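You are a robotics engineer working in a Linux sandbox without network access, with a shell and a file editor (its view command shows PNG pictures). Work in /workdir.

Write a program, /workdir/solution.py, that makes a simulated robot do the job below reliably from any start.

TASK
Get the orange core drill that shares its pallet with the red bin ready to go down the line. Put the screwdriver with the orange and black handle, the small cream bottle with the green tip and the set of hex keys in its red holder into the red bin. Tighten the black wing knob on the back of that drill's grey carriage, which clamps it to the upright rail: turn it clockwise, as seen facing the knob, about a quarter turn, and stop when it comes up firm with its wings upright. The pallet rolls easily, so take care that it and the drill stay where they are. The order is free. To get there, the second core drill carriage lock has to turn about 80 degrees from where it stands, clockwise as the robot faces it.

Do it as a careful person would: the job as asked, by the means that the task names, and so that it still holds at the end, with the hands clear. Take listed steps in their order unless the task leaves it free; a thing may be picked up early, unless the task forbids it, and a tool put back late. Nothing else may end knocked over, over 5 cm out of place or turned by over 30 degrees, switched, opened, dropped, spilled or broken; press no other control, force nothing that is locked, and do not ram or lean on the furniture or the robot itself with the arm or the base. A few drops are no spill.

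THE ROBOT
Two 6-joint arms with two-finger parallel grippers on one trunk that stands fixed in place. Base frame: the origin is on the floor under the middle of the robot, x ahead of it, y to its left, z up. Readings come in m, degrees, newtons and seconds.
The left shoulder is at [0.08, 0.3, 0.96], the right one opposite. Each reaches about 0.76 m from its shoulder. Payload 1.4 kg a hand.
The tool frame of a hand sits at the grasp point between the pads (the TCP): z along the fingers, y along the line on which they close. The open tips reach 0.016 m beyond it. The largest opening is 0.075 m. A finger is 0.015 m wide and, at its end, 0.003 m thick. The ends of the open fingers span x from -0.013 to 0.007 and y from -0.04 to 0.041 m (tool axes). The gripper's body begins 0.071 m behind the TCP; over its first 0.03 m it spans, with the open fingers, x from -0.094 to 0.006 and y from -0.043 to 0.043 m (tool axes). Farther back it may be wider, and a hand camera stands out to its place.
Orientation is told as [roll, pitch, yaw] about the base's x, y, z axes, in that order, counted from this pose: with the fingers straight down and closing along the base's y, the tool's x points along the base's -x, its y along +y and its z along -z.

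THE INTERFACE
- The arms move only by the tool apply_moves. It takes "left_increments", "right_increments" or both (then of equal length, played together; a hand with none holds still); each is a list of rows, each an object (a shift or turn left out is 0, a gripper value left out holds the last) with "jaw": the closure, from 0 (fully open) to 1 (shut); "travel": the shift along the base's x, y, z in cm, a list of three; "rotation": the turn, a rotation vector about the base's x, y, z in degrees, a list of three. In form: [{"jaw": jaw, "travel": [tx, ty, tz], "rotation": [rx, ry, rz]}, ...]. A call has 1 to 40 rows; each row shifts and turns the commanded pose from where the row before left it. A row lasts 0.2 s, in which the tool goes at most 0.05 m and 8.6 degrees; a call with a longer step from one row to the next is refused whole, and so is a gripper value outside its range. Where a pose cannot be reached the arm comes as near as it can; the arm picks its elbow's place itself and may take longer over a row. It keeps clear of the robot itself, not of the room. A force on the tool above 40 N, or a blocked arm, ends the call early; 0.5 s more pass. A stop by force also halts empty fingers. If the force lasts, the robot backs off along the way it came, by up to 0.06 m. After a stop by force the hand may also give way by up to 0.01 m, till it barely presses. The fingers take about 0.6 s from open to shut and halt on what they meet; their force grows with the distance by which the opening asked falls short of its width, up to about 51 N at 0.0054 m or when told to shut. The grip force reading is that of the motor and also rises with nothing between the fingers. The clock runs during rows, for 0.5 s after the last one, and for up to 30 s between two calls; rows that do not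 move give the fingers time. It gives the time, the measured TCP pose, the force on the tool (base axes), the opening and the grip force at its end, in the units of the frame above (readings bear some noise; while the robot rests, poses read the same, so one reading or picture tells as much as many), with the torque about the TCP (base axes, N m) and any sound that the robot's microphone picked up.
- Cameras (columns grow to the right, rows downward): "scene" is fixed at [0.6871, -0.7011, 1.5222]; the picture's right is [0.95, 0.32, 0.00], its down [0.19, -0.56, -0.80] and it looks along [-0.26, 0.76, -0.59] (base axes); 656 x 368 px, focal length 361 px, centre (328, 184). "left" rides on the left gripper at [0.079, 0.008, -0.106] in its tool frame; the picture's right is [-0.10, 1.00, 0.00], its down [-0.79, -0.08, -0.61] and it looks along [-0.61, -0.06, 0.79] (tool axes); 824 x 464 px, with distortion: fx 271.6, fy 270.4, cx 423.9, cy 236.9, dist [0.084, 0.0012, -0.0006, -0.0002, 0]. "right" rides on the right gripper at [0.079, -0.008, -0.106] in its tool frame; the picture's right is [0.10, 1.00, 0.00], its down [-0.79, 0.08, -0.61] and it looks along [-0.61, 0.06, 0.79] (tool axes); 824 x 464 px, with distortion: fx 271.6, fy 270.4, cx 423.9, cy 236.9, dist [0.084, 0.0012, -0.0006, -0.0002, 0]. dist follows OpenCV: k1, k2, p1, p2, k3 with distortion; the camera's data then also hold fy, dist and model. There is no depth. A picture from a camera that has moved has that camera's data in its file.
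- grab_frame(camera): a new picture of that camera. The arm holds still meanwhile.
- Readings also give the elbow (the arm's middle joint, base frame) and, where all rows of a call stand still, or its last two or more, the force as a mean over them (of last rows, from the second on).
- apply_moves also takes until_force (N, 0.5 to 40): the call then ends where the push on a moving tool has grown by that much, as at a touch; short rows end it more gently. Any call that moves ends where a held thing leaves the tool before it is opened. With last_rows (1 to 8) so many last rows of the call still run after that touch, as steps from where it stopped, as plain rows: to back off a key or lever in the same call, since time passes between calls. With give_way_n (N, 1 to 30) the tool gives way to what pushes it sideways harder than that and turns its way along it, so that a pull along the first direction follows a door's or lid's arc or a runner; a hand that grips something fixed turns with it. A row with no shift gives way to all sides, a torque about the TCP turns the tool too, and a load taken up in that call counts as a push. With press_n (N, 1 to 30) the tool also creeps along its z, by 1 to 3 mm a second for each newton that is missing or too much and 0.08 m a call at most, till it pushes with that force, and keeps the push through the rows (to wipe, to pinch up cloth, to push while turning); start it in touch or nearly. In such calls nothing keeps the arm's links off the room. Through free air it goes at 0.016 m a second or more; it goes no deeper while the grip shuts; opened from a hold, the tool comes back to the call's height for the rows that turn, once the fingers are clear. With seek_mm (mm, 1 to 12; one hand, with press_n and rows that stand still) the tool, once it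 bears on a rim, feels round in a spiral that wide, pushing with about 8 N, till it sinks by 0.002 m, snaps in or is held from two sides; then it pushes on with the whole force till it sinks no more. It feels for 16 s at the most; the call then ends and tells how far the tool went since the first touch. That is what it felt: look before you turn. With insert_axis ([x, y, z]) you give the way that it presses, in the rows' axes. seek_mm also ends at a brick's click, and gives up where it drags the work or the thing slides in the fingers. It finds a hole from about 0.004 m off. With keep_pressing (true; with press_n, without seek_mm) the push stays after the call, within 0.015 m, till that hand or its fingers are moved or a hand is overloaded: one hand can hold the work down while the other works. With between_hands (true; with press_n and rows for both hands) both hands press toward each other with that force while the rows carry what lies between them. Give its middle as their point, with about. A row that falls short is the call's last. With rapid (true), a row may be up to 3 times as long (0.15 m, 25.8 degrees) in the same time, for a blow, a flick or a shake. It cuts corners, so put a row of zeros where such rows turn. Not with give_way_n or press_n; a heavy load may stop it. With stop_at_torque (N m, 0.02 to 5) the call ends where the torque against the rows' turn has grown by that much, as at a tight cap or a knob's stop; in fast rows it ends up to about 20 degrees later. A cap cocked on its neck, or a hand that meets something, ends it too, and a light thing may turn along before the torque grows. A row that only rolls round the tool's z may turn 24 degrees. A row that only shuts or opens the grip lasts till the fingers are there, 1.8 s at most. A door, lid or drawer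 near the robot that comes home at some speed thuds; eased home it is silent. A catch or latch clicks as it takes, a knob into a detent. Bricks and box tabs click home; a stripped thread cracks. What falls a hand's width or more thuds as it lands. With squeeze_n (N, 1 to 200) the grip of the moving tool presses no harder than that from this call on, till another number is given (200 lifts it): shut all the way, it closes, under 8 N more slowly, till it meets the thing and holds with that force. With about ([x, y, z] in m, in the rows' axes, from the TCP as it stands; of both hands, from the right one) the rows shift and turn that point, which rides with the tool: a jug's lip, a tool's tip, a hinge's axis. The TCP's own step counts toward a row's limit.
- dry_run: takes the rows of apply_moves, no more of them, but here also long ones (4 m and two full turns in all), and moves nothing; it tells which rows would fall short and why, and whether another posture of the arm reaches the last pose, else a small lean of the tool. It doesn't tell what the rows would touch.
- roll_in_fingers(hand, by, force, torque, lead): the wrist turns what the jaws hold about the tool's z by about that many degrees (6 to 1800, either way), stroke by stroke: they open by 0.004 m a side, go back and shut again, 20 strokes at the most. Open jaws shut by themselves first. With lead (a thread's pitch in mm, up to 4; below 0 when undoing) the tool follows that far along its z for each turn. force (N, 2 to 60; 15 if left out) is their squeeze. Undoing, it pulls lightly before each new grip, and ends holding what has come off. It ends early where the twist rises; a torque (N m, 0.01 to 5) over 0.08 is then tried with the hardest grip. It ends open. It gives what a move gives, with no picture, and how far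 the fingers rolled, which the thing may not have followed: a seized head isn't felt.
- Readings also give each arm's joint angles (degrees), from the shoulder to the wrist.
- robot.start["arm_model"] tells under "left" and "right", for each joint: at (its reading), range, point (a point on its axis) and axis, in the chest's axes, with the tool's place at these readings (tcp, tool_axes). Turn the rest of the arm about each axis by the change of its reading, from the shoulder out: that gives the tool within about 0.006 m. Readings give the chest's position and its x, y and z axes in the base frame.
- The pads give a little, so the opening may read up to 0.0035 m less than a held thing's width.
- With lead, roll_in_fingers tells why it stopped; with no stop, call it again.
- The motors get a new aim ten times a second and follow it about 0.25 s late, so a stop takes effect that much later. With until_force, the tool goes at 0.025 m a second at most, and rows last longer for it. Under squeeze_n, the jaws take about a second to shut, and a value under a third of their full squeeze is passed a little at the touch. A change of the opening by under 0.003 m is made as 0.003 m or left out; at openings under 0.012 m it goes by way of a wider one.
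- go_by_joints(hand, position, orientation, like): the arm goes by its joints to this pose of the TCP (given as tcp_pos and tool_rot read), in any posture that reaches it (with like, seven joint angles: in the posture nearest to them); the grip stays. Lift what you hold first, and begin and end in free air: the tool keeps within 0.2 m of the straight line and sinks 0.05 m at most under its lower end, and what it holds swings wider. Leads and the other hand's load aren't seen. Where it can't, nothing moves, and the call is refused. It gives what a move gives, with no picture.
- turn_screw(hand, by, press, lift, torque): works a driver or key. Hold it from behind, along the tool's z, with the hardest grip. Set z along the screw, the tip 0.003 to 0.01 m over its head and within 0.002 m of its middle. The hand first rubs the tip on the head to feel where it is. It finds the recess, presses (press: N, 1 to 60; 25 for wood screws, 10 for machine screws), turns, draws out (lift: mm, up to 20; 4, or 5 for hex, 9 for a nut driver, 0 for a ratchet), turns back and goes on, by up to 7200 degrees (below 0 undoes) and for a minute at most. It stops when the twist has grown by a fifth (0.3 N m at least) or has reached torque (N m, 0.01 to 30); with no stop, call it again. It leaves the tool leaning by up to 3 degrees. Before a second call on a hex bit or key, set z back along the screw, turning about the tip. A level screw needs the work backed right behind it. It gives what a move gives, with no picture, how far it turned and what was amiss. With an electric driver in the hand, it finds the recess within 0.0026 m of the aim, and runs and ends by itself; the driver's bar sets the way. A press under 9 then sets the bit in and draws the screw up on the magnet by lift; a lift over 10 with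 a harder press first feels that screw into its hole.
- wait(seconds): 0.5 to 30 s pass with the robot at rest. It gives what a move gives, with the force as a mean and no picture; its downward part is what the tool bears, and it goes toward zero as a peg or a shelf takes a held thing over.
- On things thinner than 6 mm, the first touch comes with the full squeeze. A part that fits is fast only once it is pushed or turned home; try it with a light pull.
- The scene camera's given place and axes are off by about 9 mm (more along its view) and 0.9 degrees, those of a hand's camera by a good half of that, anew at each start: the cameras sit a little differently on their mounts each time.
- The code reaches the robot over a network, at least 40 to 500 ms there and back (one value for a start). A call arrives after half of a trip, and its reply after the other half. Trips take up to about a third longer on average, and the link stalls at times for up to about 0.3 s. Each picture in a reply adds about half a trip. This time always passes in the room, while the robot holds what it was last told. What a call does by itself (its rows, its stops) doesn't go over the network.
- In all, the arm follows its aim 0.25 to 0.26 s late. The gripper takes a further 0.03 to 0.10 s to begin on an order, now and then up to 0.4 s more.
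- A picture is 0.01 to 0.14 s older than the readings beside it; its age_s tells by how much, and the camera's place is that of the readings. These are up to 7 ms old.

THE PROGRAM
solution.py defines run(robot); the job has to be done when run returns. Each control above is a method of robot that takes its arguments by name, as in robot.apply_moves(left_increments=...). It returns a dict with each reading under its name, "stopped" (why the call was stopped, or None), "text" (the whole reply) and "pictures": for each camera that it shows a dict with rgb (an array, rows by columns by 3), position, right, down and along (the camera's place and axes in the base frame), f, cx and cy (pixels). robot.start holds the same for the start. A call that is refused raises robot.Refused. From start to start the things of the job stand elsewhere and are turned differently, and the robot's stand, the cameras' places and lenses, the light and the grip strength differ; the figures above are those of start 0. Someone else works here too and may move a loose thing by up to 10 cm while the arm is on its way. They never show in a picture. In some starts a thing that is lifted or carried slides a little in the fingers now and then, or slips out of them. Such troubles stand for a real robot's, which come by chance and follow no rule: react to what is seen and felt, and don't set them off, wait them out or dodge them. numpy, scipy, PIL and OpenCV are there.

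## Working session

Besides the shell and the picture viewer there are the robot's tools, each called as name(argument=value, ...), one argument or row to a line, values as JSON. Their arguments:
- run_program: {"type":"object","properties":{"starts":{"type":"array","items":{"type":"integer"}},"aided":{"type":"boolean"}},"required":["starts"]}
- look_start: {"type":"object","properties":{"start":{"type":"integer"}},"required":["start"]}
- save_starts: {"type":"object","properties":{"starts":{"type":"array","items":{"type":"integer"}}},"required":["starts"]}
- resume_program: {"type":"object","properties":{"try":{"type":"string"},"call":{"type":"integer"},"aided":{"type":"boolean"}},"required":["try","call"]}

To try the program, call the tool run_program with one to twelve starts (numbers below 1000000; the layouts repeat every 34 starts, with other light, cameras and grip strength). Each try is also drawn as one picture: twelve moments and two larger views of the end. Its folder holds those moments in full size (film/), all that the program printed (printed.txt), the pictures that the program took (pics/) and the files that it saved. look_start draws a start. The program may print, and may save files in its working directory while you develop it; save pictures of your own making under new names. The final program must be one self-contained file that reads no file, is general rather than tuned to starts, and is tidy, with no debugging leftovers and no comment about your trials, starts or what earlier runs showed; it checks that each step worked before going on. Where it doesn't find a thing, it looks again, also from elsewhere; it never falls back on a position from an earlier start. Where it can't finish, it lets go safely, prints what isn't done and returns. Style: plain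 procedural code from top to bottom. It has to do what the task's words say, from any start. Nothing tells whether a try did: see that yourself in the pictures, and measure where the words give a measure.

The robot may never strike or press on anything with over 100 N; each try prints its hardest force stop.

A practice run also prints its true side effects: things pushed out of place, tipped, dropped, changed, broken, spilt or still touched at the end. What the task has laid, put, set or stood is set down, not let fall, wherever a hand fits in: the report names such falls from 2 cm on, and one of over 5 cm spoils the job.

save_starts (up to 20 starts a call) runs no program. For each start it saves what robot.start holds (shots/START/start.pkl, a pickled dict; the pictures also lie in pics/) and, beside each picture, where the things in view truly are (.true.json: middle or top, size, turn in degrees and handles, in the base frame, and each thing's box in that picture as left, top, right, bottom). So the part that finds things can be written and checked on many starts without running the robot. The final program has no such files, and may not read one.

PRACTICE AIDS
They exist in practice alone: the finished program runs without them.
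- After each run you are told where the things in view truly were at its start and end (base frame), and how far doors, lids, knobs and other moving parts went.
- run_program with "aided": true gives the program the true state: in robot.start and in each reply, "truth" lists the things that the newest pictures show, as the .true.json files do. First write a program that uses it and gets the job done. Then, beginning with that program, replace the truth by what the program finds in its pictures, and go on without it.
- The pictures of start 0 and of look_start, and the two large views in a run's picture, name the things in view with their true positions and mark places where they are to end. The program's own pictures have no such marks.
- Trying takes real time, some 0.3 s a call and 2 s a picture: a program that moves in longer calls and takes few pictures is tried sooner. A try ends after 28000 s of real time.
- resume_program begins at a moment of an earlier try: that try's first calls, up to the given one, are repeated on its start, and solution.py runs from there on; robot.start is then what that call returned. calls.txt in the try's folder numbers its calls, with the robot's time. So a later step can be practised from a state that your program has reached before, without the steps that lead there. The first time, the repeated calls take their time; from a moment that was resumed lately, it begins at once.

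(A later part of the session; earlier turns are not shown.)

run_program(
  starts=[1000,1001,1002,1003,1004,1005,1006,1007,1008,1009,1010,1011],
)

```text
start 1000: the program ran to its end; ended at 343 s after 141 calls; force stops 0; side effects: none; picture: runs/019_start1000/film.png
truly, at the start (base frame, m): hex key set middle [0.495, 0.052, 0.734], turned 154.0 degrees; parts bin middle [0.524, 0.19, 0.755], turned 90.0 degrees; threadlock bottle middle [0.512, -0.036, 0.782], turned -130.0 degrees; cross screwdriver middle [0.434, -0.149, 0.735], turned 36.0 degrees; second core drill carriage lock middle [0.604, 0.008, 1.094], turned to 90.0 degrees (shut 0.0, open 180.0); conveyor roller middle [0.695, -0.34, 0.637], turned to 0.0 degrees (shut 0.0, open 360.0); conveyor roller middle [0.695, 0.285, 0.637], turned to -0.0 degrees (shut 0.0, open 360.0); conveyor roller middle [0.695, -0.215, 0.637], turned to -0.0 degrees (shut 0.0, open 360.0); conveyor roller middle [0.695, 0.412, 0.637], turned to -0.0 degrees (shut 0.0, open 360.0); conveyor roller middle [0.695, 0.16, 0.637], turned to -0.0 degrees (shut 0.0, open 360.0); conveyor roller middle [0.695, -0.465, 0.637], turned to 0.0 degrees (shut 0.0, open 360.0); core drill middle [0.72, 0.01, 1.13], turned 1.0 degrees; conveyor roller middle [0.695, -0.09, 0.637], turned to -0.0 degrees (shut 0.0, open 360.0)
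truly, at the end (base frame, m): hex key set middle [0.479, 0.191, 0.745], turned 74.0 degrees; parts bin middle [0.524, 0.19, 0.755], turned 90.0 degrees; threadlock bottle middle [0.578, 0.164, 0.786], turned 170.0 degrees; cross screwdriver middle [0.524, 0.187, 0.739], turned -148.0 degrees; second core drill carriage lock middle [0.604, 0.008, 1.093], turned to 180.0 degrees (shut 0.0, open 180.0); conveyor roller middle [0.695, -0.465, 0.637], turned to 0.0 degrees (shut 0.0, open 360.0); third pallet turntable middle [0.695, 0.652, 0.708], turned to -0.0 degrees (shut 0.0, open 360.0); first core drill carriage lock middle [0.604, -0.795, 1.09], turned to 0.0 degrees (shut 0.0, open 180.0); conveyor roller middle [0.695, -0.34, 0.637], turned to 0.0 degrees (shut 0.0, open 360.0)
truly, parts that move: second core drill carriage lock turns from 0 (shut) to 180 (open) degrees: 90 at the start, 90 to 180 on the way, 180 at the end; conveyor roller turns from 0 (shut) to 360 (open) degrees: 0 at the start, 0 to 0 on the way, 0 at the end; conveyor roller turns from 0 (shut) to 360 (open) degrees: -0 at the start, -0 to 0.1 on the way, 0 at the end; conveyor roller turns from 0 (shut) to 360 (open) degrees: -0 at the start, -0 to 0.1 on the way, 0 at the end; conveyor roller turns from 0 (shut) to 360 (open) degrees: -0 at the start, -0 to -0 on the way, -0 at the end; conveyor roller turns from 0 (shut) to 360 (open) degrees: -0 at the start, -0 to 0.1 on the way, 0 at the end; conveyor roller turns from 0 (shut) to 360 (open) degrees: 0 at the start, 0 to 0 on the way, 0 at the end; conveyor roller turns from 0 (shut) to 360 (open) degrees: -0 at the start, -0 to 0.1 on the way, 0 at the end

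start 1001: the program ran to its end; ended at 308 s after 135 calls; force stops 0; side effects: none; picture: runs/019_start1001/film.png
truly, at the start (base frame, m): hex key set middle [0.57, -0.06, 0.734], turned 0.0 degrees; parts bin middle [0.543, 0.076, 0.755], turned -109.0 degrees; threadlock bottle middle [0.575, -0.118, 0.782], turned -41.0 degrees; cross screwdriver middle [0.588, -0.296, 0.735], turned 104.0 degrees; second core drill carriage lock middle [0.704, -0.092, 1.094], turned to 90.0 degrees (shut 0.0, open 180.0)
truly, at the end (base frame, m): hex key set middle [0.595, 0.056, 0.743], turned 47.0 degrees; parts bin middle [0.543, 0.076, 0.755], turned -109.0 degrees; threadlock bottle middle [0.511, 0.125, 0.786], turned 43.0 degrees; cross screwdriver middle [0.548, 0.081, 0.739], turned 13.0 degrees; second core drill carriage lock middle [0.704, -0.092, 1.093], turned to 180.0 degrees (shut 0.0, open 180.0)
truly, parts that move: second core drill carriage lock turns from 0 (shut) to 180 (open) degrees: 90 at the start, 90 to 180 on the way, 180 at the end; second core drill feed shaft turns from 0 (shut) to 360 (open) degrees: 1.3 at the start, 1.3 to 2.3 on the way, 2.3 at the end; second core drill switch turns from -25 (shut) to 25 (open) degrees: -25 at the start, -25 to -25 on the way, -25 at the end; second core drill carriage slides from 0 (shut) to 256 (open) mm: -0.3 at the start, -0.6 to -0.3 on the way, -0.6 at the end; conveyor roller turns from 0 (shut) to 360 (open) degrees: -0 at the start, -0 to -0 on the way, -0 at the end; second pallet turntable turns from 0 (shut) to 360 (open) degrees: -0 at the start, -0 to 0.1 on the way, 0 at the end; third core drill carriage lock turns from 0 (shut) to 180 (open) degrees: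 0 at the start, 0 to 0 on the way, 0 at the end; second core drill spindle turns from 0 (shut) to 360 (open) degrees: 0 at the start, 0 to 0 on the way, -0 at the end

start 1002: the program ran to its end; ended at 305 s after 118 calls; force stops 0; side effects: none; picture: runs/019_start1002/film.png
truly, at the start (base frame, m): hex key set middle [0.52, 0.04, 0.734], turned 0.0 degrees; parts bin middle [0.504, 0.193, 0.755], turned -58.0 degrees; threadlock bottle middle [0.568, -0.042, 0.782], turned 56.0 degrees; cross screwdriver middle [0.595, -0.219, 0.735], turned 27.0 degrees; second core drill carriage lock middle [0.654, 0.008, 1.094], turned to 90.0 degrees (shut 0.0, open 180.0); conveyor roller middle [0.745, 0.285, 0.637], turned to -0.0 degrees (shut 0.0, open 360.0); conveyor roller middle [0.745, -0.34, 0.637], turned to 0.0 degrees (shut 0.0, open 360.0); conveyor roller middle [0.745, -0.215, 0.637], turned to -0.0 degrees (shut 0.0, open 360.0); conveyor roller middle [0.745, 0.412, 0.637], turned to -0.0 degrees (shut 0.0, open 360.0); conveyor roller middle [0.745, 0.16, 0.637], turned to -0.0 degrees (shut 0.0, open 360.0)
truly, at the end (base frame, m): hex key set middle [0.49, 0.157, 0.738], turned 21.0 degrees; parts bin middle [0.504, 0.193, 0.755], turned -58.0 degrees; threadlock bottle middle [0.539, 0.236, 0.786], turned 30.0 degrees; cross screwdriver middle [0.512, 0.203, 0.739], turned -1.0 degrees; second core drill carriage lock middle [0.654, 0.008, 1.093], turned to 180.0 degrees (shut 0.0, open 180.0); core drill middle [0.8, 0.665, 1.13], turned -2.0 degrees
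truly, parts that move: second core drill carriage lock turns from 0 (shut) to 180 (open) degrees: 90 at the start, 90 to 180 on the way, 180 at the end; conveyor roller turns from 0 (shut) to 360 (open) degrees: -0 at the start, -0 to -0 on the way, -0 at the end; conveyor roller turns from 0 (shut) to 360 (open) degrees: 0 at the start, 0 to 0 on the way, 0 at the end; conveyor roller turns from 0 (shut) to 360 (open) degrees: -0 at the start, -0 to -0 on the way, -0 at the end; conveyor roller turns from 0 (shut) to 360 (open) degrees: -0 at the start, -0 to -0 on the way, -0 at the end; conveyor roller turns from 0 (shut) to 360 (open) degrees: -0 at the start, -0 to 0.3 on the way, 0.3 at the end; second core drill feed shaft turns from 0 (shut) to 360 (open) degrees: 1.3 at the start, 1.3 to 2.4 on the way, 2.4 at the end; second core drill carriage slides from 0 (shut) to 256 (open) mm: -0.3 at the start, -0.6 to -0.3 on the way, -0.6 at the end

start 1003: the program ran to its end; ended at 582 s after 225 calls; force stops 0; side effects: none; picture: runs/019_start1003/film.png
truly, at the start (base frame, m): hex key set middle [0.603, -0.066, 0.734], turned -3.0 degrees; parts bin middle [0.657, 0.088, 0.755], turned 88.0 degrees; threadlock bottle middle [0.473, -0.123, 0.782], turned -73.0 degrees; cross screwdriver middle [0.55, -0.338, 0.735], turned -8.0 degrees; second core drill carriage lock middle [0.704, -0.092, 1.094], turned to 90.0 degrees (shut 0.0, open 180.0)
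truly, at the end (base frame, m): hex key set middle [0.667, 0.056, 0.746], turned -14.0 degrees; parts bin middle [0.658, 0.089, 0.755], turned 88.0 degrees; threadlock bottle middle [0.6, 0.081, 0.786], turned -34.0 degrees; cross screwdriver middle [0.66, 0.088, 0.739], turned -31.0 degrees; second core drill carriage lock middle [0.704, -0.092, 1.093], turned to 180.0 degrees (shut 0.0, open 180.0)
truly, parts that move: second core drill carriage lock turns from 0 (shut) to 180 (open) degrees: 90 at the start, 90 to 180 on the way, 180 at the end; second core drill feed shaft turns from 0 (shut) to 360 (open) degrees: 1.3 at the start, 1.3 to 2.5 on the way, 2.5 at the end; second core drill switch turns from -25 (shut) to 25 (open) degrees: -25 at the start, -25 to -25 on the way, -25 at the end; second core drill carriage slides from 0 (shut) to 256 (open) mm: -0.3 at the start, -0.6 to -0.3 on the way, -0.6 at the end; second core drill water valve turns from 0 (shut) to 80 (open) degrees: 0 at the start, 0 to 0.1 on the way, 0.1 at the end; second pallet turntable turns from 0 (shut) to 360 (open) degrees: -0 at the start, -0.1 to -0 on the way, -0.1 at the end; conveyor roller turns from 0 (shut) to 360 (open) degrees: -0 at the start, -0 to 0.5 on the way, 0.5 at the end; conveyor roller turns from 0 (shut) to 360 (open) degrees: -0 at the start, -0 to 0.5 on the way, 0.5 at the end
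Trying again: the screwdriver slipped out.
Trying again: the place of the screwdriver has changed.

start 1004: the program ran to its end; ended at 316 s after 144 calls; force stops 0; side effects: none; picture: runs/019_start1004/film.png
truly, at the start (base frame, m): hex key set middle [0.492, 0.047, 0.734], turned -151.0 degrees; parts bin middle [0.573, 0.207, 0.755], turned 108.0 degrees; threadlock bottle middle [0.57, -0.032, 0.782], turned 76.0 degrees; cross screwdriver middle [0.597, -0.21, 0.735], turned 11.0 degrees; second core drill carriage lock middle [0.654, 0.008, 1.094], turned to 90.0 degrees (shut 0.0, open 180.0); conveyor roller middle [0.745, 0.285, 0.637], turned to -0.0 degrees (shut 0.0, open 360.0); conveyor roller middle [0.745, -0.34, 0.637], turned to 0.0 degrees (shut 0.0, open 360.0); conveyor roller middle [0.745, -0.215, 0.637], turned to -0.0 degrees (shut 0.0, open 360.0); conveyor roller middle [0.745, 0.412, 0.637], turned to -0.0 degrees (shut 0.0, open 360.0); conveyor roller middle [0.745, 0.16, 0.637], turned to -0.0 degrees (shut 0.0, open 360.0)
truly, at the end (base frame, m): hex key set middle [0.551, 0.167, 0.738], turned -169.0 degrees; parts bin middle [0.573, 0.207, 0.755], turned 108.0 degrees; threadlock bottle middle [0.618, 0.235, 0.786], turned 47.0 degrees; cross screwdriver middle [0.579, 0.204, 0.739], turned -14.0 degrees; second core drill carriage lock middle [0.654, 0.008, 1.093], turned to 180.0 degrees (shut 0.0, open 180.0)
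truly, parts that move: second core drill carriage lock turns from 0 (shut) to 180 (open) degrees: 90 at the start, 90 to 180 on the way, 180 at the end; conveyor roller turns from 0 (shut) to 360 (open) degrees: -0 at the start, -0 to 0.1 on the way, 0.1 at the end; conveyor roller turns from 0 (shut) to 360 (open) degrees: 0 at the start, 0 to 0 on the way, 0 at the end; conveyor roller turns from 0 (shut) to 360 (open) degrees: -0 at the start, -0 to 0.1 on the way, 0.1 at the end; conveyor roller turns from 0 (shut) to 360 (open) degrees: -0 at the start, -0 to -0 on the way, -0 at the end; conveyor roller turns from 0 (shut) to 360 (open) degrees: -0 at the start, -0 to 0.1 on the way, 0.1 at the end; second core drill feed shaft turns from 0 (shut) to 360 (open) degrees: 1.3 at the start, 1.3 to 2.2 on the way, 2.2 at the end; second core drill carriage slides from 0 (shut) to 256 (open) mm: -0.3 at the start, -0.5 to -0.3 on the way, -0.5 at the end

start 1005: the program ran to its end; ended at 409 s after 173 calls; force stops 0; side effects: none; picture: runs/019_start1005/film.png
truly, at the start (base frame, m): hex key set middle [0.441, -0.116, 0.734], turned -57.0 degrees; parts bin middle [0.588, 0.131, 0.755], turned -95.0 degrees; threadlock bottle middle [0.622, -0.079, 0.782], turned 117.0 degrees; cross screwdriver middle [0.58, -0.225, 0.735], turned -101.0 degrees; second core drill carriage lock middle [0.654, -0.092, 1.094], turned to 90.0 degrees (shut 0.0, open 180.0); core drill middle [0.77, -0.09, 1.13], turned 1.0 degrees; conveyor roller middle [0.745, -0.315, 0.637], turned to -0.0 degrees (shut 0.0, open 360.0); conveyor roller middle [0.745, 0.312, 0.637], turned to -0.0 degrees (shut 0.0, open 360.0); second pallet turntable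 middle [0.745, -0.11, 0.708], turned to -0.0 degrees (shut 0.0, open 360.0); conveyor roller middle [0.745, -0.19, 0.637], turned to -0.0 degrees (shut 0.0, open 360.0); conveyor roller middle [0.745, 0.185, 0.637], turned to -0.0 degrees (shut 0.0, open 360.0); line pallet middle [0.745, -0.11, 0.672], turned 0.0 degrees; conveyor roller middle [0.745, -0.44, 0.637], turned to 0.0 degrees (shut 0.0, open 360.0); conveyor roller middle [0.745, 0.437, 0.637], turned to -0.0 degrees (shut 0.0, open 360.0)
truly, at the end (base frame, m): hex key set middle [0.639, 0.128, 0.746], turned 54.0 degrees; parts bin middle [0.589, 0.134, 0.755], turned -95.0 degrees; threadlock bottle middle [0.544, 0.124, 0.786], turned -175.0 degrees; cross screwdriver middle [0.592, 0.128, 0.739], turned -39.0 degrees; second core drill carriage lock middle [0.654, -0.089, 1.093], turned to 180.0 degrees (shut 0.0, open 180.0); core drill middle [0.8, 0.565, 1.13], turned -2.0 degrees; third pallet turntable middle [0.745, 0.552, 0.708], turned to -0.0 degrees (shut 0.0, open 360.0)
truly, parts that move: second core drill carriage lock turns from 0 (shut) to 180 (open) degrees: 90 at the start, 87.2 to 180 on the way, 180 at the end; conveyor roller turns from 0 (shut) to 360 (open) degrees: -0 at the start, -0 to 5.5 on the way, 5.5 at the end; conveyor roller turns from 0 (shut) to 360 (open) degrees: -0 at the start, -0 to -0 on the way, -0 at the end; second pallet turntable turns from 0 (shut) to 360 (open) degrees: -0 at the start, -0.1 to -0 on the way, -0.1 at the end; conveyor roller turns from 0 (shut) to 360 (open) degrees: -0 at the start, -0 to 5.5 on the way, 5.5 at the end; conveyor roller turns from 0 (shut) to 360 (open) degrees: -0 at the start, -0 to 5.5 on the way, 5.5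 at the end; conveyor roller turns from 0 (shut) to 360 (open) degrees: 0 at the start, 0 to 0 on the way, 0 at the end; conveyor roller turns from 0 (shut) to 360 (open) degrees: -0 at the start, -0 to -0 on the way, -0 at the end
Trying again: the hex keys slipped out.

start 1006: the program ran to its end; ended at 403 s after 174 calls; force stops 0; side effects: none; picture: runs/019_start1006/film.png
truly, at the start (base frame, m): hex key set middle [0.435, 0.001, 0.734], turned -120.0 degrees; parts bin middle [0.522, 0.209, 0.755], turned 143.0 degrees; threadlock bottle middle [0.571, -0.03, 0.782], turned 96.0 degrees; cross screwdriver middle [0.472, -0.186, 0.735], turned -176.0 degrees; second core drill carriage lock middle [0.654, 0.008, 1.094], turned to 90.0 degrees (shut 0.0, open 180.0); conveyor roller middle [0.745, 0.285, 0.637], turned to -0.0 degrees (shut 0.0, open 360.0); conveyor roller middle [0.745, -0.34, 0.637], turned to 0.0 degrees (shut 0.0, open 360.0); conveyor roller middle [0.745, -0.215, 0.637], turned to -0.0 degrees (shut 0.0, open 360.0); conveyor roller middle [0.745, 0.412, 0.637], turned to -0.0 degrees (shut 0.0, open 360.0); conveyor roller middle [0.745, 0.16, 0.637], turned to -0.0 degrees (shut 0.0, open 360.0)
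truly, at the end (base frame, m): hex key set middle [0.547, 0.235, 0.747], turned -174.0 degrees; parts bin middle [0.522, 0.208, 0.755], turned 143.0 degrees; threadlock bottle middle [0.483, 0.18, 0.786], turned -179.0 degrees; cross screwdriver middle [0.525, 0.21, 0.732], turned 87.0 degrees; second core drill carriage lock middle [0.654, 0.007, 1.093], turned to 180.0 degrees (shut 0.0, open 180.0); core drill middle [0.8, 0.665, 1.13], turned -2.0 degrees
truly, parts that move: second core drill carriage lock turns from 0 (shut) to 180 (open) degrees: 90 at the start, 90 to 180 on the way, 180 at the end; conveyor roller turns from 0 (shut) to 360 (open) degrees: -0 at the start, -1.7 to -0 on the way, -1.7 at the end; conveyor roller turns from 0 (shut) to 360 (open) degrees: 0 at the start, 0 to 0 on the way, 0 at the end; conveyor roller turns from 0 (shut) to 360 (open) degrees: -0 at the start, -1.7 to -0 on the way, -1.7 at the end; conveyor roller turns from 0 (shut) to 360 (open) degrees: -0 at the start, -0 to -0 on the way, -0 at the end; conveyor roller turns from 0 (shut) to 360 (open) degrees: -0 at the start, -1.7 to -0 on the way, -1.7 at the end; second core drill feed shaft turns from 0 (shut) to 360 (open) degrees: 1.3 at the start, 1.3 to 2.4 on the way, 2.4 at the end; second core drill switch turns from -25 (shut) to 25 (open) degrees: -25 at the start, -25 to -25 on the way, -25 at the end
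Trying again: the place of the screwdriver has changed.

start 1007: the program ran to its end; ended at 254 s after 114 calls; force stops 0; side effects: none; picture: runs/019_start1007/film.png
truly, at the start (base frame, m): hex key set middle [0.648, -0.006, 0.734], turned -44.0 degrees; parts bin middle [0.529, 0.184, 0.755], turned -53.0 degrees; threadlock bottle middle [0.534, -0.174, 0.782], turned 115.0 degrees; cross screwdriver middle [0.58, -0.1, 0.735], turned 0.0 degrees; second core drill carriage lock middle [0.704, 0.008, 1.094], turned to 90.0 degrees (shut 0.0, open 180.0)
truly, at the end (base frame, m): hex key set middle [0.563, 0.205, 0.747], turned -25.0 degrees; parts bin middle [0.529, 0.182, 0.755], turned -53.0 degrees; threadlock bottle middle [0.479, 0.172, 0.786], turned -174.0 degrees; cross screwdriver middle [0.531, 0.188, 0.739], turned 67.0 degrees; second core drill carriage lock middle [0.704, 0.006, 1.093], turned to 180.0 degrees (shut 0.0, open 180.0)
truly, parts that move: second core drill carriage lock turns from 0 (shut) to 180 (open) degrees: 90 at the start, 90 to 180 on the way, 180 at the end; second core drill feed shaft turns from 0 (shut) to 360 (open) degrees: 1.3 at the start, 1.3 to 2.2 on the way, 2.2 at the end; second core drill switch turns from -25 (shut) to 25 (open) degrees: -25 at the start, -25 to -25 on the way, -25 at the end; second core drill carriage slides from 0 (shut) to 256 (open) mm: -0.3 at the start, -0.5 to -0.3 on the way, -0.5 at the end; second pallet turntable turns from 0 (shut) to 360 (open) degrees: -0 at the start, -0 to -0 on the way, 0 at the end; conveyor roller turns from 0 (shut) to 360 (open) degrees: -0 at the start, -0 to -0 on the way, -0 at the end; second core drill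 water valve turns from 0 (shut) to 80 (open) degrees: 0 at the start, 0 to 0 on the way, 0 at the end; third core drill carriage lock turns from 0 (shut) to 180 (open) degrees: 0 at the start, 0 to 0 on the way, 0 at the end

start 1008: the program ran to its end; ended at 436 s after 169 calls; force stops 0; side effects: none; picture: runs/019_start1008/film.png
truly, at the start (base frame, m): hex key set middle [0.449, 0.037, 0.734], turned -9.0 degrees; parts bin middle [0.488, 0.219, 0.755], turned -6.0 degrees; threadlock bottle middle [0.558, -0.038, 0.782], turned -180.0 degrees; cross screwdriver middle [0.525, -0.227, 0.735], turned 134.0 degrees; second core drill carriage lock middle [0.604, 0.008, 1.094], turned to 90.0 degrees (shut 0.0, open 180.0); conveyor roller middle [0.695, 0.285, 0.637], turned to -0.0 degrees (shut 0.0, open 360.0); conveyor roller middle [0.695, -0.34, 0.637], turned to 0.0 degrees (shut 0.0, open 360.0); conveyor roller middle [0.695, -0.215, 0.637], turned to -0.0 degrees (shut 0.0, open 360.0); conveyor roller middle [0.695, 0.412, 0.637], turned to -0.0 degrees (shut 0.0, open 360.0); conveyor roller middle [0.695, 0.16, 0.637], turned to -0.0 degrees (shut 0.0, open 360.0); conveyor roller middle [0.695, -0.465, 0.637], turned to 0.0 degrees (shut 0.0, open 360.0); core drill middle [0.72, 0.01, 1.13], turned 1.0 degrees; conveyor roller middle [0.695, -0.09, 0.637], turned to -0.0 degrees (shut 0.0, open 360.0)
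truly, at the end (base frame, m): hex key set middle [0.495, 0.259, 0.746], turned -2.0 degrees; parts bin middle [0.488, 0.219, 0.755], turned -6.0 degrees; threadlock bottle middle [0.521, 0.166, 0.786], turned 175.0 degrees; cross screwdriver middle [0.492, 0.218, 0.739], turned 53.0 degrees; second core drill carriage lock middle [0.604, 0.008, 1.093], turned to 180.0 degrees (shut 0.0, open 180.0); core drill middle [0.75, 0.665, 1.13], turned -2.0 degrees; conveyor roller middle [0.695, -0.465, 0.637], turned to 0.0 degrees (shut 0.0, open 360.0); conveyor roller middle [0.695, 0.412, 0.637], turned to -0.0 degrees (shut 0.0, open 360.0); third pallet turntable middle [0.695, 0.652, 0.708], turned to 0.0 degrees (shut 0.0, open 360.0); conveyor roller middle [0.695, -0.34, 0.637], turned to 0.0 degrees (shut 0.0, open 360.0); first core drill carriage lock middle [0.604, -0.795, 1.09], turned to 0.0 degrees (shut 0.0, open 180.0)
truly, parts that move: second core drill carriage lock turns from 0 (shut) to 180 (open) degrees: 90 at the start, 90 to 180 on the way, 180 at the end; conveyor roller turns from 0 (shut) to 360 (open) degrees: -0 at the start, -0.4 to -0 on the way, -0.4 at the end; conveyor roller turns from 0 (shut) to 360 (open) degrees: 0 at the start, 0 to 0 on the way, 0 at the end; conveyor roller turns from 0 (shut) to 360 (open) degrees: -0 at the start, -0.3 to -0 on the way, -0.3 at the end; conveyor roller turns from 0 (shut) to 360 (open) degrees: -0 at the start, -0 to -0 on the way, -0 at the end; conveyor roller turns from 0 (shut) to 360 (open) degrees: -0 at the start, -0.4 to -0 on the way, -0.4 at the end; conveyor roller turns from 0 (shut) to 360 (open) degrees: 0 at the start, 0 to 0 on the way, 0 at the end; conveyor roller turns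 from 0 (shut) to 360 (open) degrees: -0 at the start, -0.3 to -0 on the way, -0.3 at the end
Trying again: the place of the screwdriver has changed.

start 1009: the program ran to its end; ended at 361 s after 147 calls; force stops 0; side effects: none; picture: runs/019_start1009/film.png
truly, at the start (base frame, m): hex key set middle [0.48, -0.038, 0.734], turned 18.0 degrees; parts bin middle [0.473, 0.135, 0.755], turned 177.0 degrees; threadlock bottle middle [0.586, -0.073, 0.782], turned 79.0 degrees; cross screwdriver middle [0.438, -0.193, 0.735], turned 66.0 degrees; second core drill carriage lock middle [0.604, -0.042, 1.094], turned to 90.0 degrees (shut 0.0, open 180.0); conveyor roller middle [0.695, -0.265, 0.637], turned to -0.0 degrees (shut 0.0, open 360.0); conveyor roller middle [0.695, 0.362, 0.637], turned to -0.0 degrees (shut 0.0, open 360.0); conveyor roller middle [0.695, 0.235, 0.637], turned to -0.0 degrees (shut 0.0, open 360.0); conveyor roller middle [0.695, -0.39, 0.637], turned to 0.0 degrees (shut 0.0, open 360.0); core drill middle [0.72, -0.04, 1.13], turned 1.0 degrees; conveyor roller middle [0.695, -0.14, 0.637], turned to -0.0 degrees (shut 0.0, open 360.0); second pallet turntable middle [0.695, -0.06, 0.708], turned to -0.0 degrees (shut 0.0, open 360.0); conveyor roller middle [0.695, 0.487, 0.637], turned to -0.0 degrees (shut 0.0, open 360.0); conveyor roller middle [0.695, 0.11, 0.637], turned to -0.0 degrees (shut 0.0, open 360.0); line pallet middle [0.695, -0.06, 0.672], turned 0.0 degrees; conveyor roller middle [0.695, -0.515, 0.637], turned to 0.0 degrees (shut 0.0, open 360.0)
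truly, at the end (base frame, m): hex key set middle [0.481, 0.176, 0.748], turned 32.0 degrees; parts bin middle [0.473, 0.136, 0.755], turned 177.0 degrees; threadlock bottle middle [0.458, 0.097, 0.786], turned 169.0 degrees; cross screwdriver middle [0.482, 0.142, 0.739], turned 114.0 degrees; second core drill carriage lock middle [0.604, -0.041, 1.093], turned to 180.0 degrees (shut 0.0, open 180.0); core drill middle [0.75, 0.615, 1.13], turned -2.0 degrees; third pallet turntable middle [0.695, 0.602, 0.708], turned to -0.0 degrees (shut 0.0, open 360.0); conveyor roller middle [0.695, -0.39, 0.637], turned to 0.0 degrees (shut 0.0, open 360.0); conveyor roller middle [0.695, -0.515, 0.637], turned to 0.0 degrees (shut 0.0, open 360.0); conveyor roller middle [0.695, 0.362, 0.637], turned to -0.0 degrees (shut 0.0, open 360.0)
truly, parts that move: second core drill carriage lock turns from 0 (shut) to 180 (open) degrees: 90 at the start, 90 to 180 on the way, 180 at the end; conveyor roller turns from 0 (shut) to 360 (open) degrees: -0 at the start, -0 to 2.2 on the way, 2.2 at the end; conveyor roller turns from 0 (shut) to 360 (open) degrees: -0 at the start, -0 to -0 on the way, -0 at the end; conveyor roller turns from 0 (shut) to 360 (open) degrees: -0 at the start, -0 to 2.1 on the way, 2.1 at the end; conveyor roller turns from 0 (shut) to 360 (open) degrees: 0 at the start, 0 to 0 on the way, 0 at the end; conveyor roller turns from 0 (shut) to 360 (open) degrees: -0 at the start, -0 to 2.2 on the way, 2.2 at the end; second pallet turntable turns from 0 (shut) to 360 (open) degrees: -0 at the start, -0.1 to -0 on the way, -0 at the end; conveyor roller turns from 0 (shut) to 360 (open) degrees: -0 at the start, -0 to -0 on the way, -0 at the end
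Trying again: the hex keys slipped out.

start 1010: the program ran to its end; ended at 287 s after 118 calls; force stops 0; side effects: none; picture: runs/019_start1010/film.png
truly, at the start (base frame, m): hex key set middle [0.52, -0.01, 0.734], turned 0.0 degrees; parts bin middle [0.48, 0.16, 0.755], turned 95.0 degrees; threadlock bottle middle [0.57, -0.101, 0.782], turned 111.0 degrees; cross screwdriver middle [0.521, -0.232, 0.735], turned -135.0 degrees; second core drill carriage lock middle [0.654, -0.042, 1.094], turned to 90.0 degrees (shut 0.0, open 180.0); conveyor roller middle [0.745, -0.265, 0.637], turned to -0.0 degrees (shut 0.0, open 360.0); conveyor roller middle [0.745, 0.362, 0.637], turned to -0.0 degrees (shut 0.0, open 360.0); conveyor roller middle [0.745, 0.235, 0.637], turned to -0.0 degrees (shut 0.0, open 360.0); conveyor roller middle [0.745, -0.39, 0.637], turned to 0.0 degrees (shut 0.0, open 360.0); core drill middle [0.77, -0.04, 1.13], turned 1.0 degrees
truly, at the end (base frame, m): hex key set middle [0.452, 0.133, 0.738], turned -6.0 degrees; parts bin middle [0.48, 0.16, 0.755], turned 95.0 degrees; threadlock bottle middle [0.531, 0.184, 0.786], turned 76.0 degrees; cross screwdriver middle [0.485, 0.171, 0.739], turned -22.0 degrees; second core drill carriage lock middle [0.654, -0.042, 1.093], turned to 180.0 degrees (shut 0.0, open 180.0); third core drill carriage lock middle [0.684, 0.619, 1.09], turned to 0.0 degrees (shut 0.0, open 180.0); core drill middle [0.8, 0.615, 1.13], turned -2.0 degrees
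truly, parts that move: second core drill carriage lock turns from 0 (shut) to 180 (open) degrees: 90 at the start, 90 to 180 on the way, 180 at the end; conveyor roller turns from 0 (shut) to 360 (open) degrees: -0 at the start, -0 to 0.7 on the way, 0.5 at the end; conveyor roller turns from 0 (shut) to 360 (open) degrees: -0 at the start, -0 to -0 on the way, -0 at the end; conveyor roller turns from 0 (shut) to 360 (open) degrees: -0 at the start, -0 to 0.7 on the way, 0.7 at the end; conveyor roller turns from 0 (shut) to 360 (open) degrees: 0 at the start, 0 to 0 on the way, 0 at the end; second core drill feed shaft turns from 0 (shut) to 360 (open) degrees: 1.3 at the start, 1.3 to 2.3 on the way, 2.3 at the end; second core drill switch turns from -25 (shut) to 25 (open) degrees: -25 at the start, -25 to -25 on the way, -25 at the end; second core drill carriage slides from 0 (shut) to 256 (open) mm: -0.3 at the start, -0.6 to -0.3 on the way, -0.6 at the end

start 1011: the program ran to its end; ended at 407 s after 177 calls; force stops 0; side effects: none; picture: runs/019_start1011/film.png
truly, at the start (base frame, m): hex key set middle [0.57, 0.04, 0.734], turned 0.0 degrees; parts bin middle [0.574, 0.209, 0.755], turned 34.0 degrees; threadlock bottle middle [0.471, 0.046, 0.782], turned 157.0 degrees; cross screwdriver middle [0.581, -0.205, 0.735], turned 97.0 degrees; second core drill carriage lock middle [0.704, 0.008, 1.094], turned to 90.0 degrees (shut 0.0, open 180.0)
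truly, at the end (base frame, m): hex key set middle [0.612, 0.165, 0.743], turned 18.0 degrees; parts bin middle [0.575, 0.21, 0.755], turned 35.0 degrees; threadlock bottle middle [0.575, 0.267, 0.786], turned -77.0 degrees; cross screwdriver middle [0.578, 0.213, 0.739], turned -22.0 degrees; second core drill carriage lock middle [0.704, 0.008, 1.093], turned to 180.0 degrees (shut 0.0, open 180.0); third core drill carriage lock middle [0.734, 0.669, 1.088], turned to 0.0 degrees (shut 0.0, open 180.0)
truly, parts that move: second core drill carriage lock turns from 0 (shut) to 180 (open) degrees: 90 at the start, 90 to 180 on the way, 180 at the end; second core drill feed shaft turns from 0 (shut) to 360 (open) degrees: 1.3 at the start, 1.3 to 2.5 on the way, 2.5 at the end; second core drill switch turns from -25 (shut) to 25 (open) degrees: -25 at the start, -25 to -25 on the way, -25 at the end; second core drill carriage slides from 0 (shut) to 256 (open) mm: -0.3 at the start, -0.6 to -0.3 on the way, -0.6 at the end; second core drill water valve turns from 0 (shut) to 80 (open) degrees: 0 at the start, 0 to 0.1 on the way, 0.1 at the end; second pallet turntable turns from 0 (shut) to 360 (open) degrees: -0 at the start, -0 to -0 on the way, -0 at the end; third core drill carriage lock turns from 0 (shut) to 180 (open) degrees: 0 at the start, 0 to 0 on the way, 0 at the end; conveyor roller turns from 0 (shut) to 360 (open) degrees: -0 at the start, -0 to -0 on the way, -0 at the end
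Trying again: the hex keys slipped out.
```

```bash
cd /workdir && cp solution.py old/solution_run019.py && cat > /tmp/chk.py <<'E'
import numpy as np
D={1000:((.524,.19,90),(.479,.191,.745,74),(.578,.164,.786),(.524,.187,.739,-148)),
1001:((.543,.076,-109),(.595,.056,.743,47),(.511,.125,.786),(.548,.081,.739,13)),
1002:((.504,.193,-58),(.49,.157,.738,21),(.539,.236,.786),(.512,.203,.739,-1)),
1003:((.658,.089,88),(.667,.056,.746,-14),(.6,.081,.786),(.66,.088,.739,-31)),
1004:((.573,.207,108),(.551,.167,.738,-169),(.618,.235,.786),(.579,.204,.739,-14)),
1005:((.589,.134,-95),(.639,.128,.746,54),(.544,.124,.786),(.592,.128,.739,-39)),
1006:((.522,.208,143),(.547,.235,.747,-174),(.483,.18,.786),(.525,.21,.732,87)),
1007:((.529,.182,-53),(.563,.205,.747,-25),(.479,.172,.786),(.531,.188,.739,67)),
1008:((.488,.219,-6),(.495,.259,.746,-2),(.521,.166,.786),(.492,.218,.739,53)),
1009:((.473,.136,177),(.481,.176,.748,32),(.458,.097,.786),(.482,.142,.739,114)),
1010:((.48,.16,95),(.452,.133,.738,-6),(.531,.184,.786),(.485,.171,.739,-22)),
1011:((.575,.21,35),(.612,.165,.743,18),(.575,.267,.786),(.578,.213,.739,-22))}
for s,(b,*T) in D.items():
    a=np.radians(b[2]);R=np.array([[np.cos(a),np.sin(a)],[-np.sin(a),np.cos(a)]])
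    print(s,[ (np.round(R@(np.array(t[:2])-b[:2])*1000).tolist(),t[2]) for t in T])
E
python /tmp/chk.py; python - <<'E'
from PIL import Image
import glob
fs=sorted(glob.glob('/workdir/runs/019_start*/film.png'))
im=Image.open(fs[0]);print(im.size)
E
cat runs/019_start*/printed.txt | sort | uniq -c
```

```text
1000 [([1.0, 45.0], 0.745), ([-26.0, -54.0], 0.786), ([-3.0, -0.0], 0.739)]
1001 [([2.0, 56.0], 0.743), ([-36.0, -46.0], 0.786), ([-6.0, 3.0], 0.739)]
1002 [([23.0, -31.0], 0.738), ([-18.0, 52.0], 0.786), ([-4.0, 12.0], 0.739)]
1003 [([-33.0, -10.0], 0.746), ([-10.0, 58.0], 0.786), ([-1.0, -2.0], 0.739)]
1004 [([-31.0, 33.0], 0.738), ([13.0, -51.0], 0.786), ([-5.0, -5.0], 0.739)]
1005 [([2.0, 50.0], 0.746), ([14.0, -44.0], 0.786), ([6.0, 4.0], 0.739)]
1006 [([-4.0, -37.0], 0.747), ([14.0, 46.0], 0.786), ([-1.0, -3.0], 0.732)]
1007 [([2.0, 41.0], 0.747), ([-22.0, -46.0], 0.786), ([-4.0, 5.0], 0.739)]
1008 [([3.0, 41.0], 0.746), ([38.0, -49.0], 0.786), ([4.0, -1.0], 0.739)]
1009 [([-6.0, -40.0], 0.748), ([13.0, 40.0], 0.786), ([-9.0, -6.0], 0.739)]
1010 [([-24.0, 30.0], 0.738), ([19.0, -53.0], 0.786), ([11.0, -6.0], 0.739)]
1011 [([4.0, -58.0], 0.743), ([33.0, 47.0], 0.786), ([4.0, 1.0], 0.739)]
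(1280, 1000)
      3 Trying again: the hex keys slipped out.
      3 Trying again: the place of the screwdriver has changed.
      1 Trying again: the screwdriver slipped out.
```

View /workdir/runs/019_start1006/film.png

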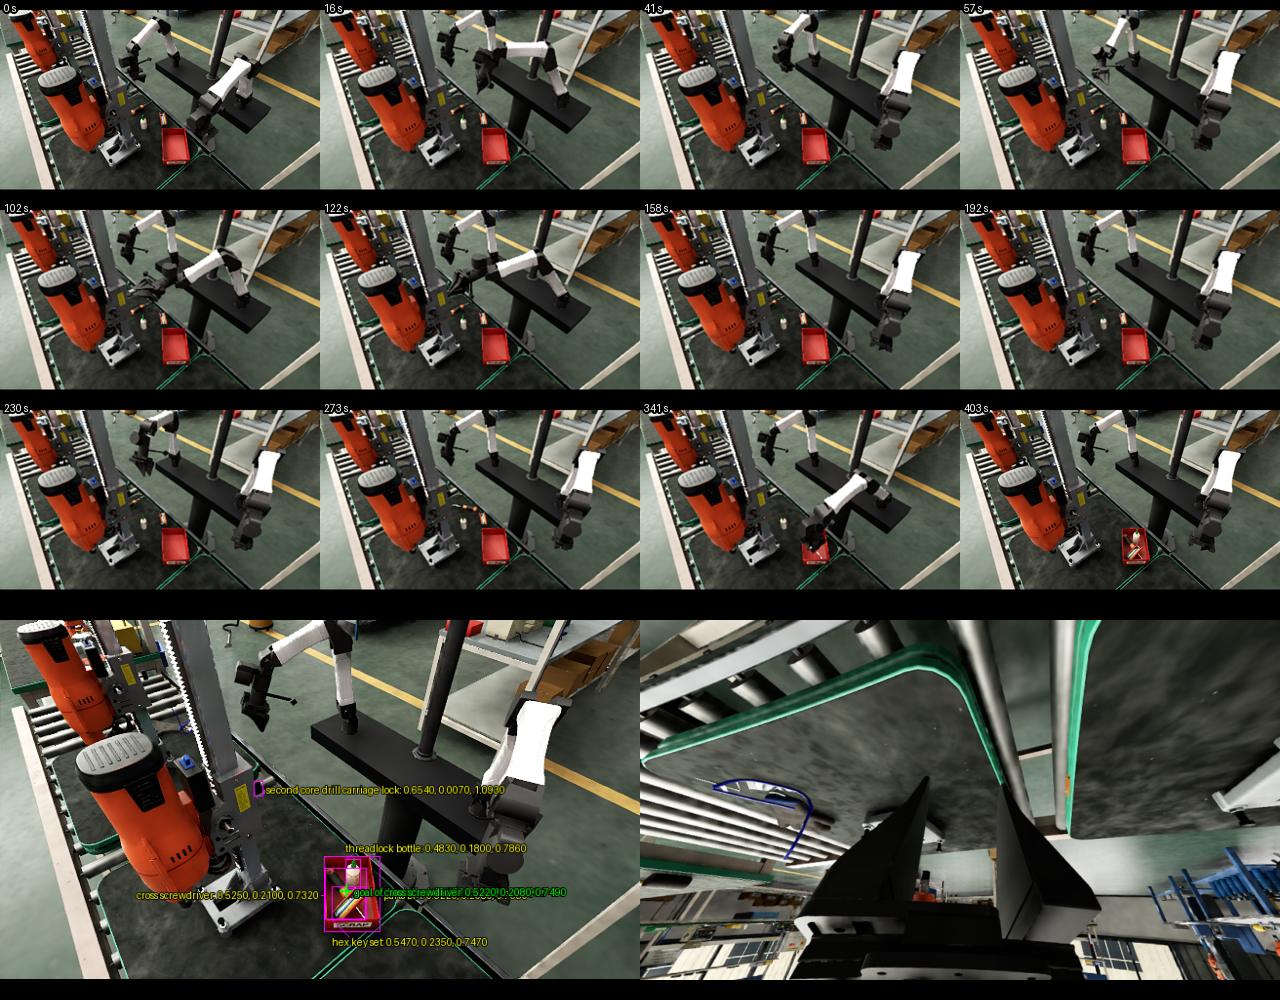

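```bash
cd /workdir && python - <<'E'
from PIL import Image, ImageDraw
import glob
ds=sorted(glob.glob('runs/019_start*'))
out=Image.new('RGB',(4*480,3*400))
for i,d in enumerate(ds):
    f=sorted(glob.glob(d+'/film/11_*'))[0]
    im=Image.open(f).convert('RGB'); w,h=im.size
    c=im.crop((int(w*.28),int(h*.35),int(w*.28)+int(h*.65*1.2),h)).resize((480,400),Image.LANCZOS)
    ImageDraw.Draw(c).text((4,4),d[-4:],fill='yellow')
    out.paste(c,(i%4*480,i//4*400))
out.save('/tmp/ends.png');print(w,h)
E
```

```text
640 400
```

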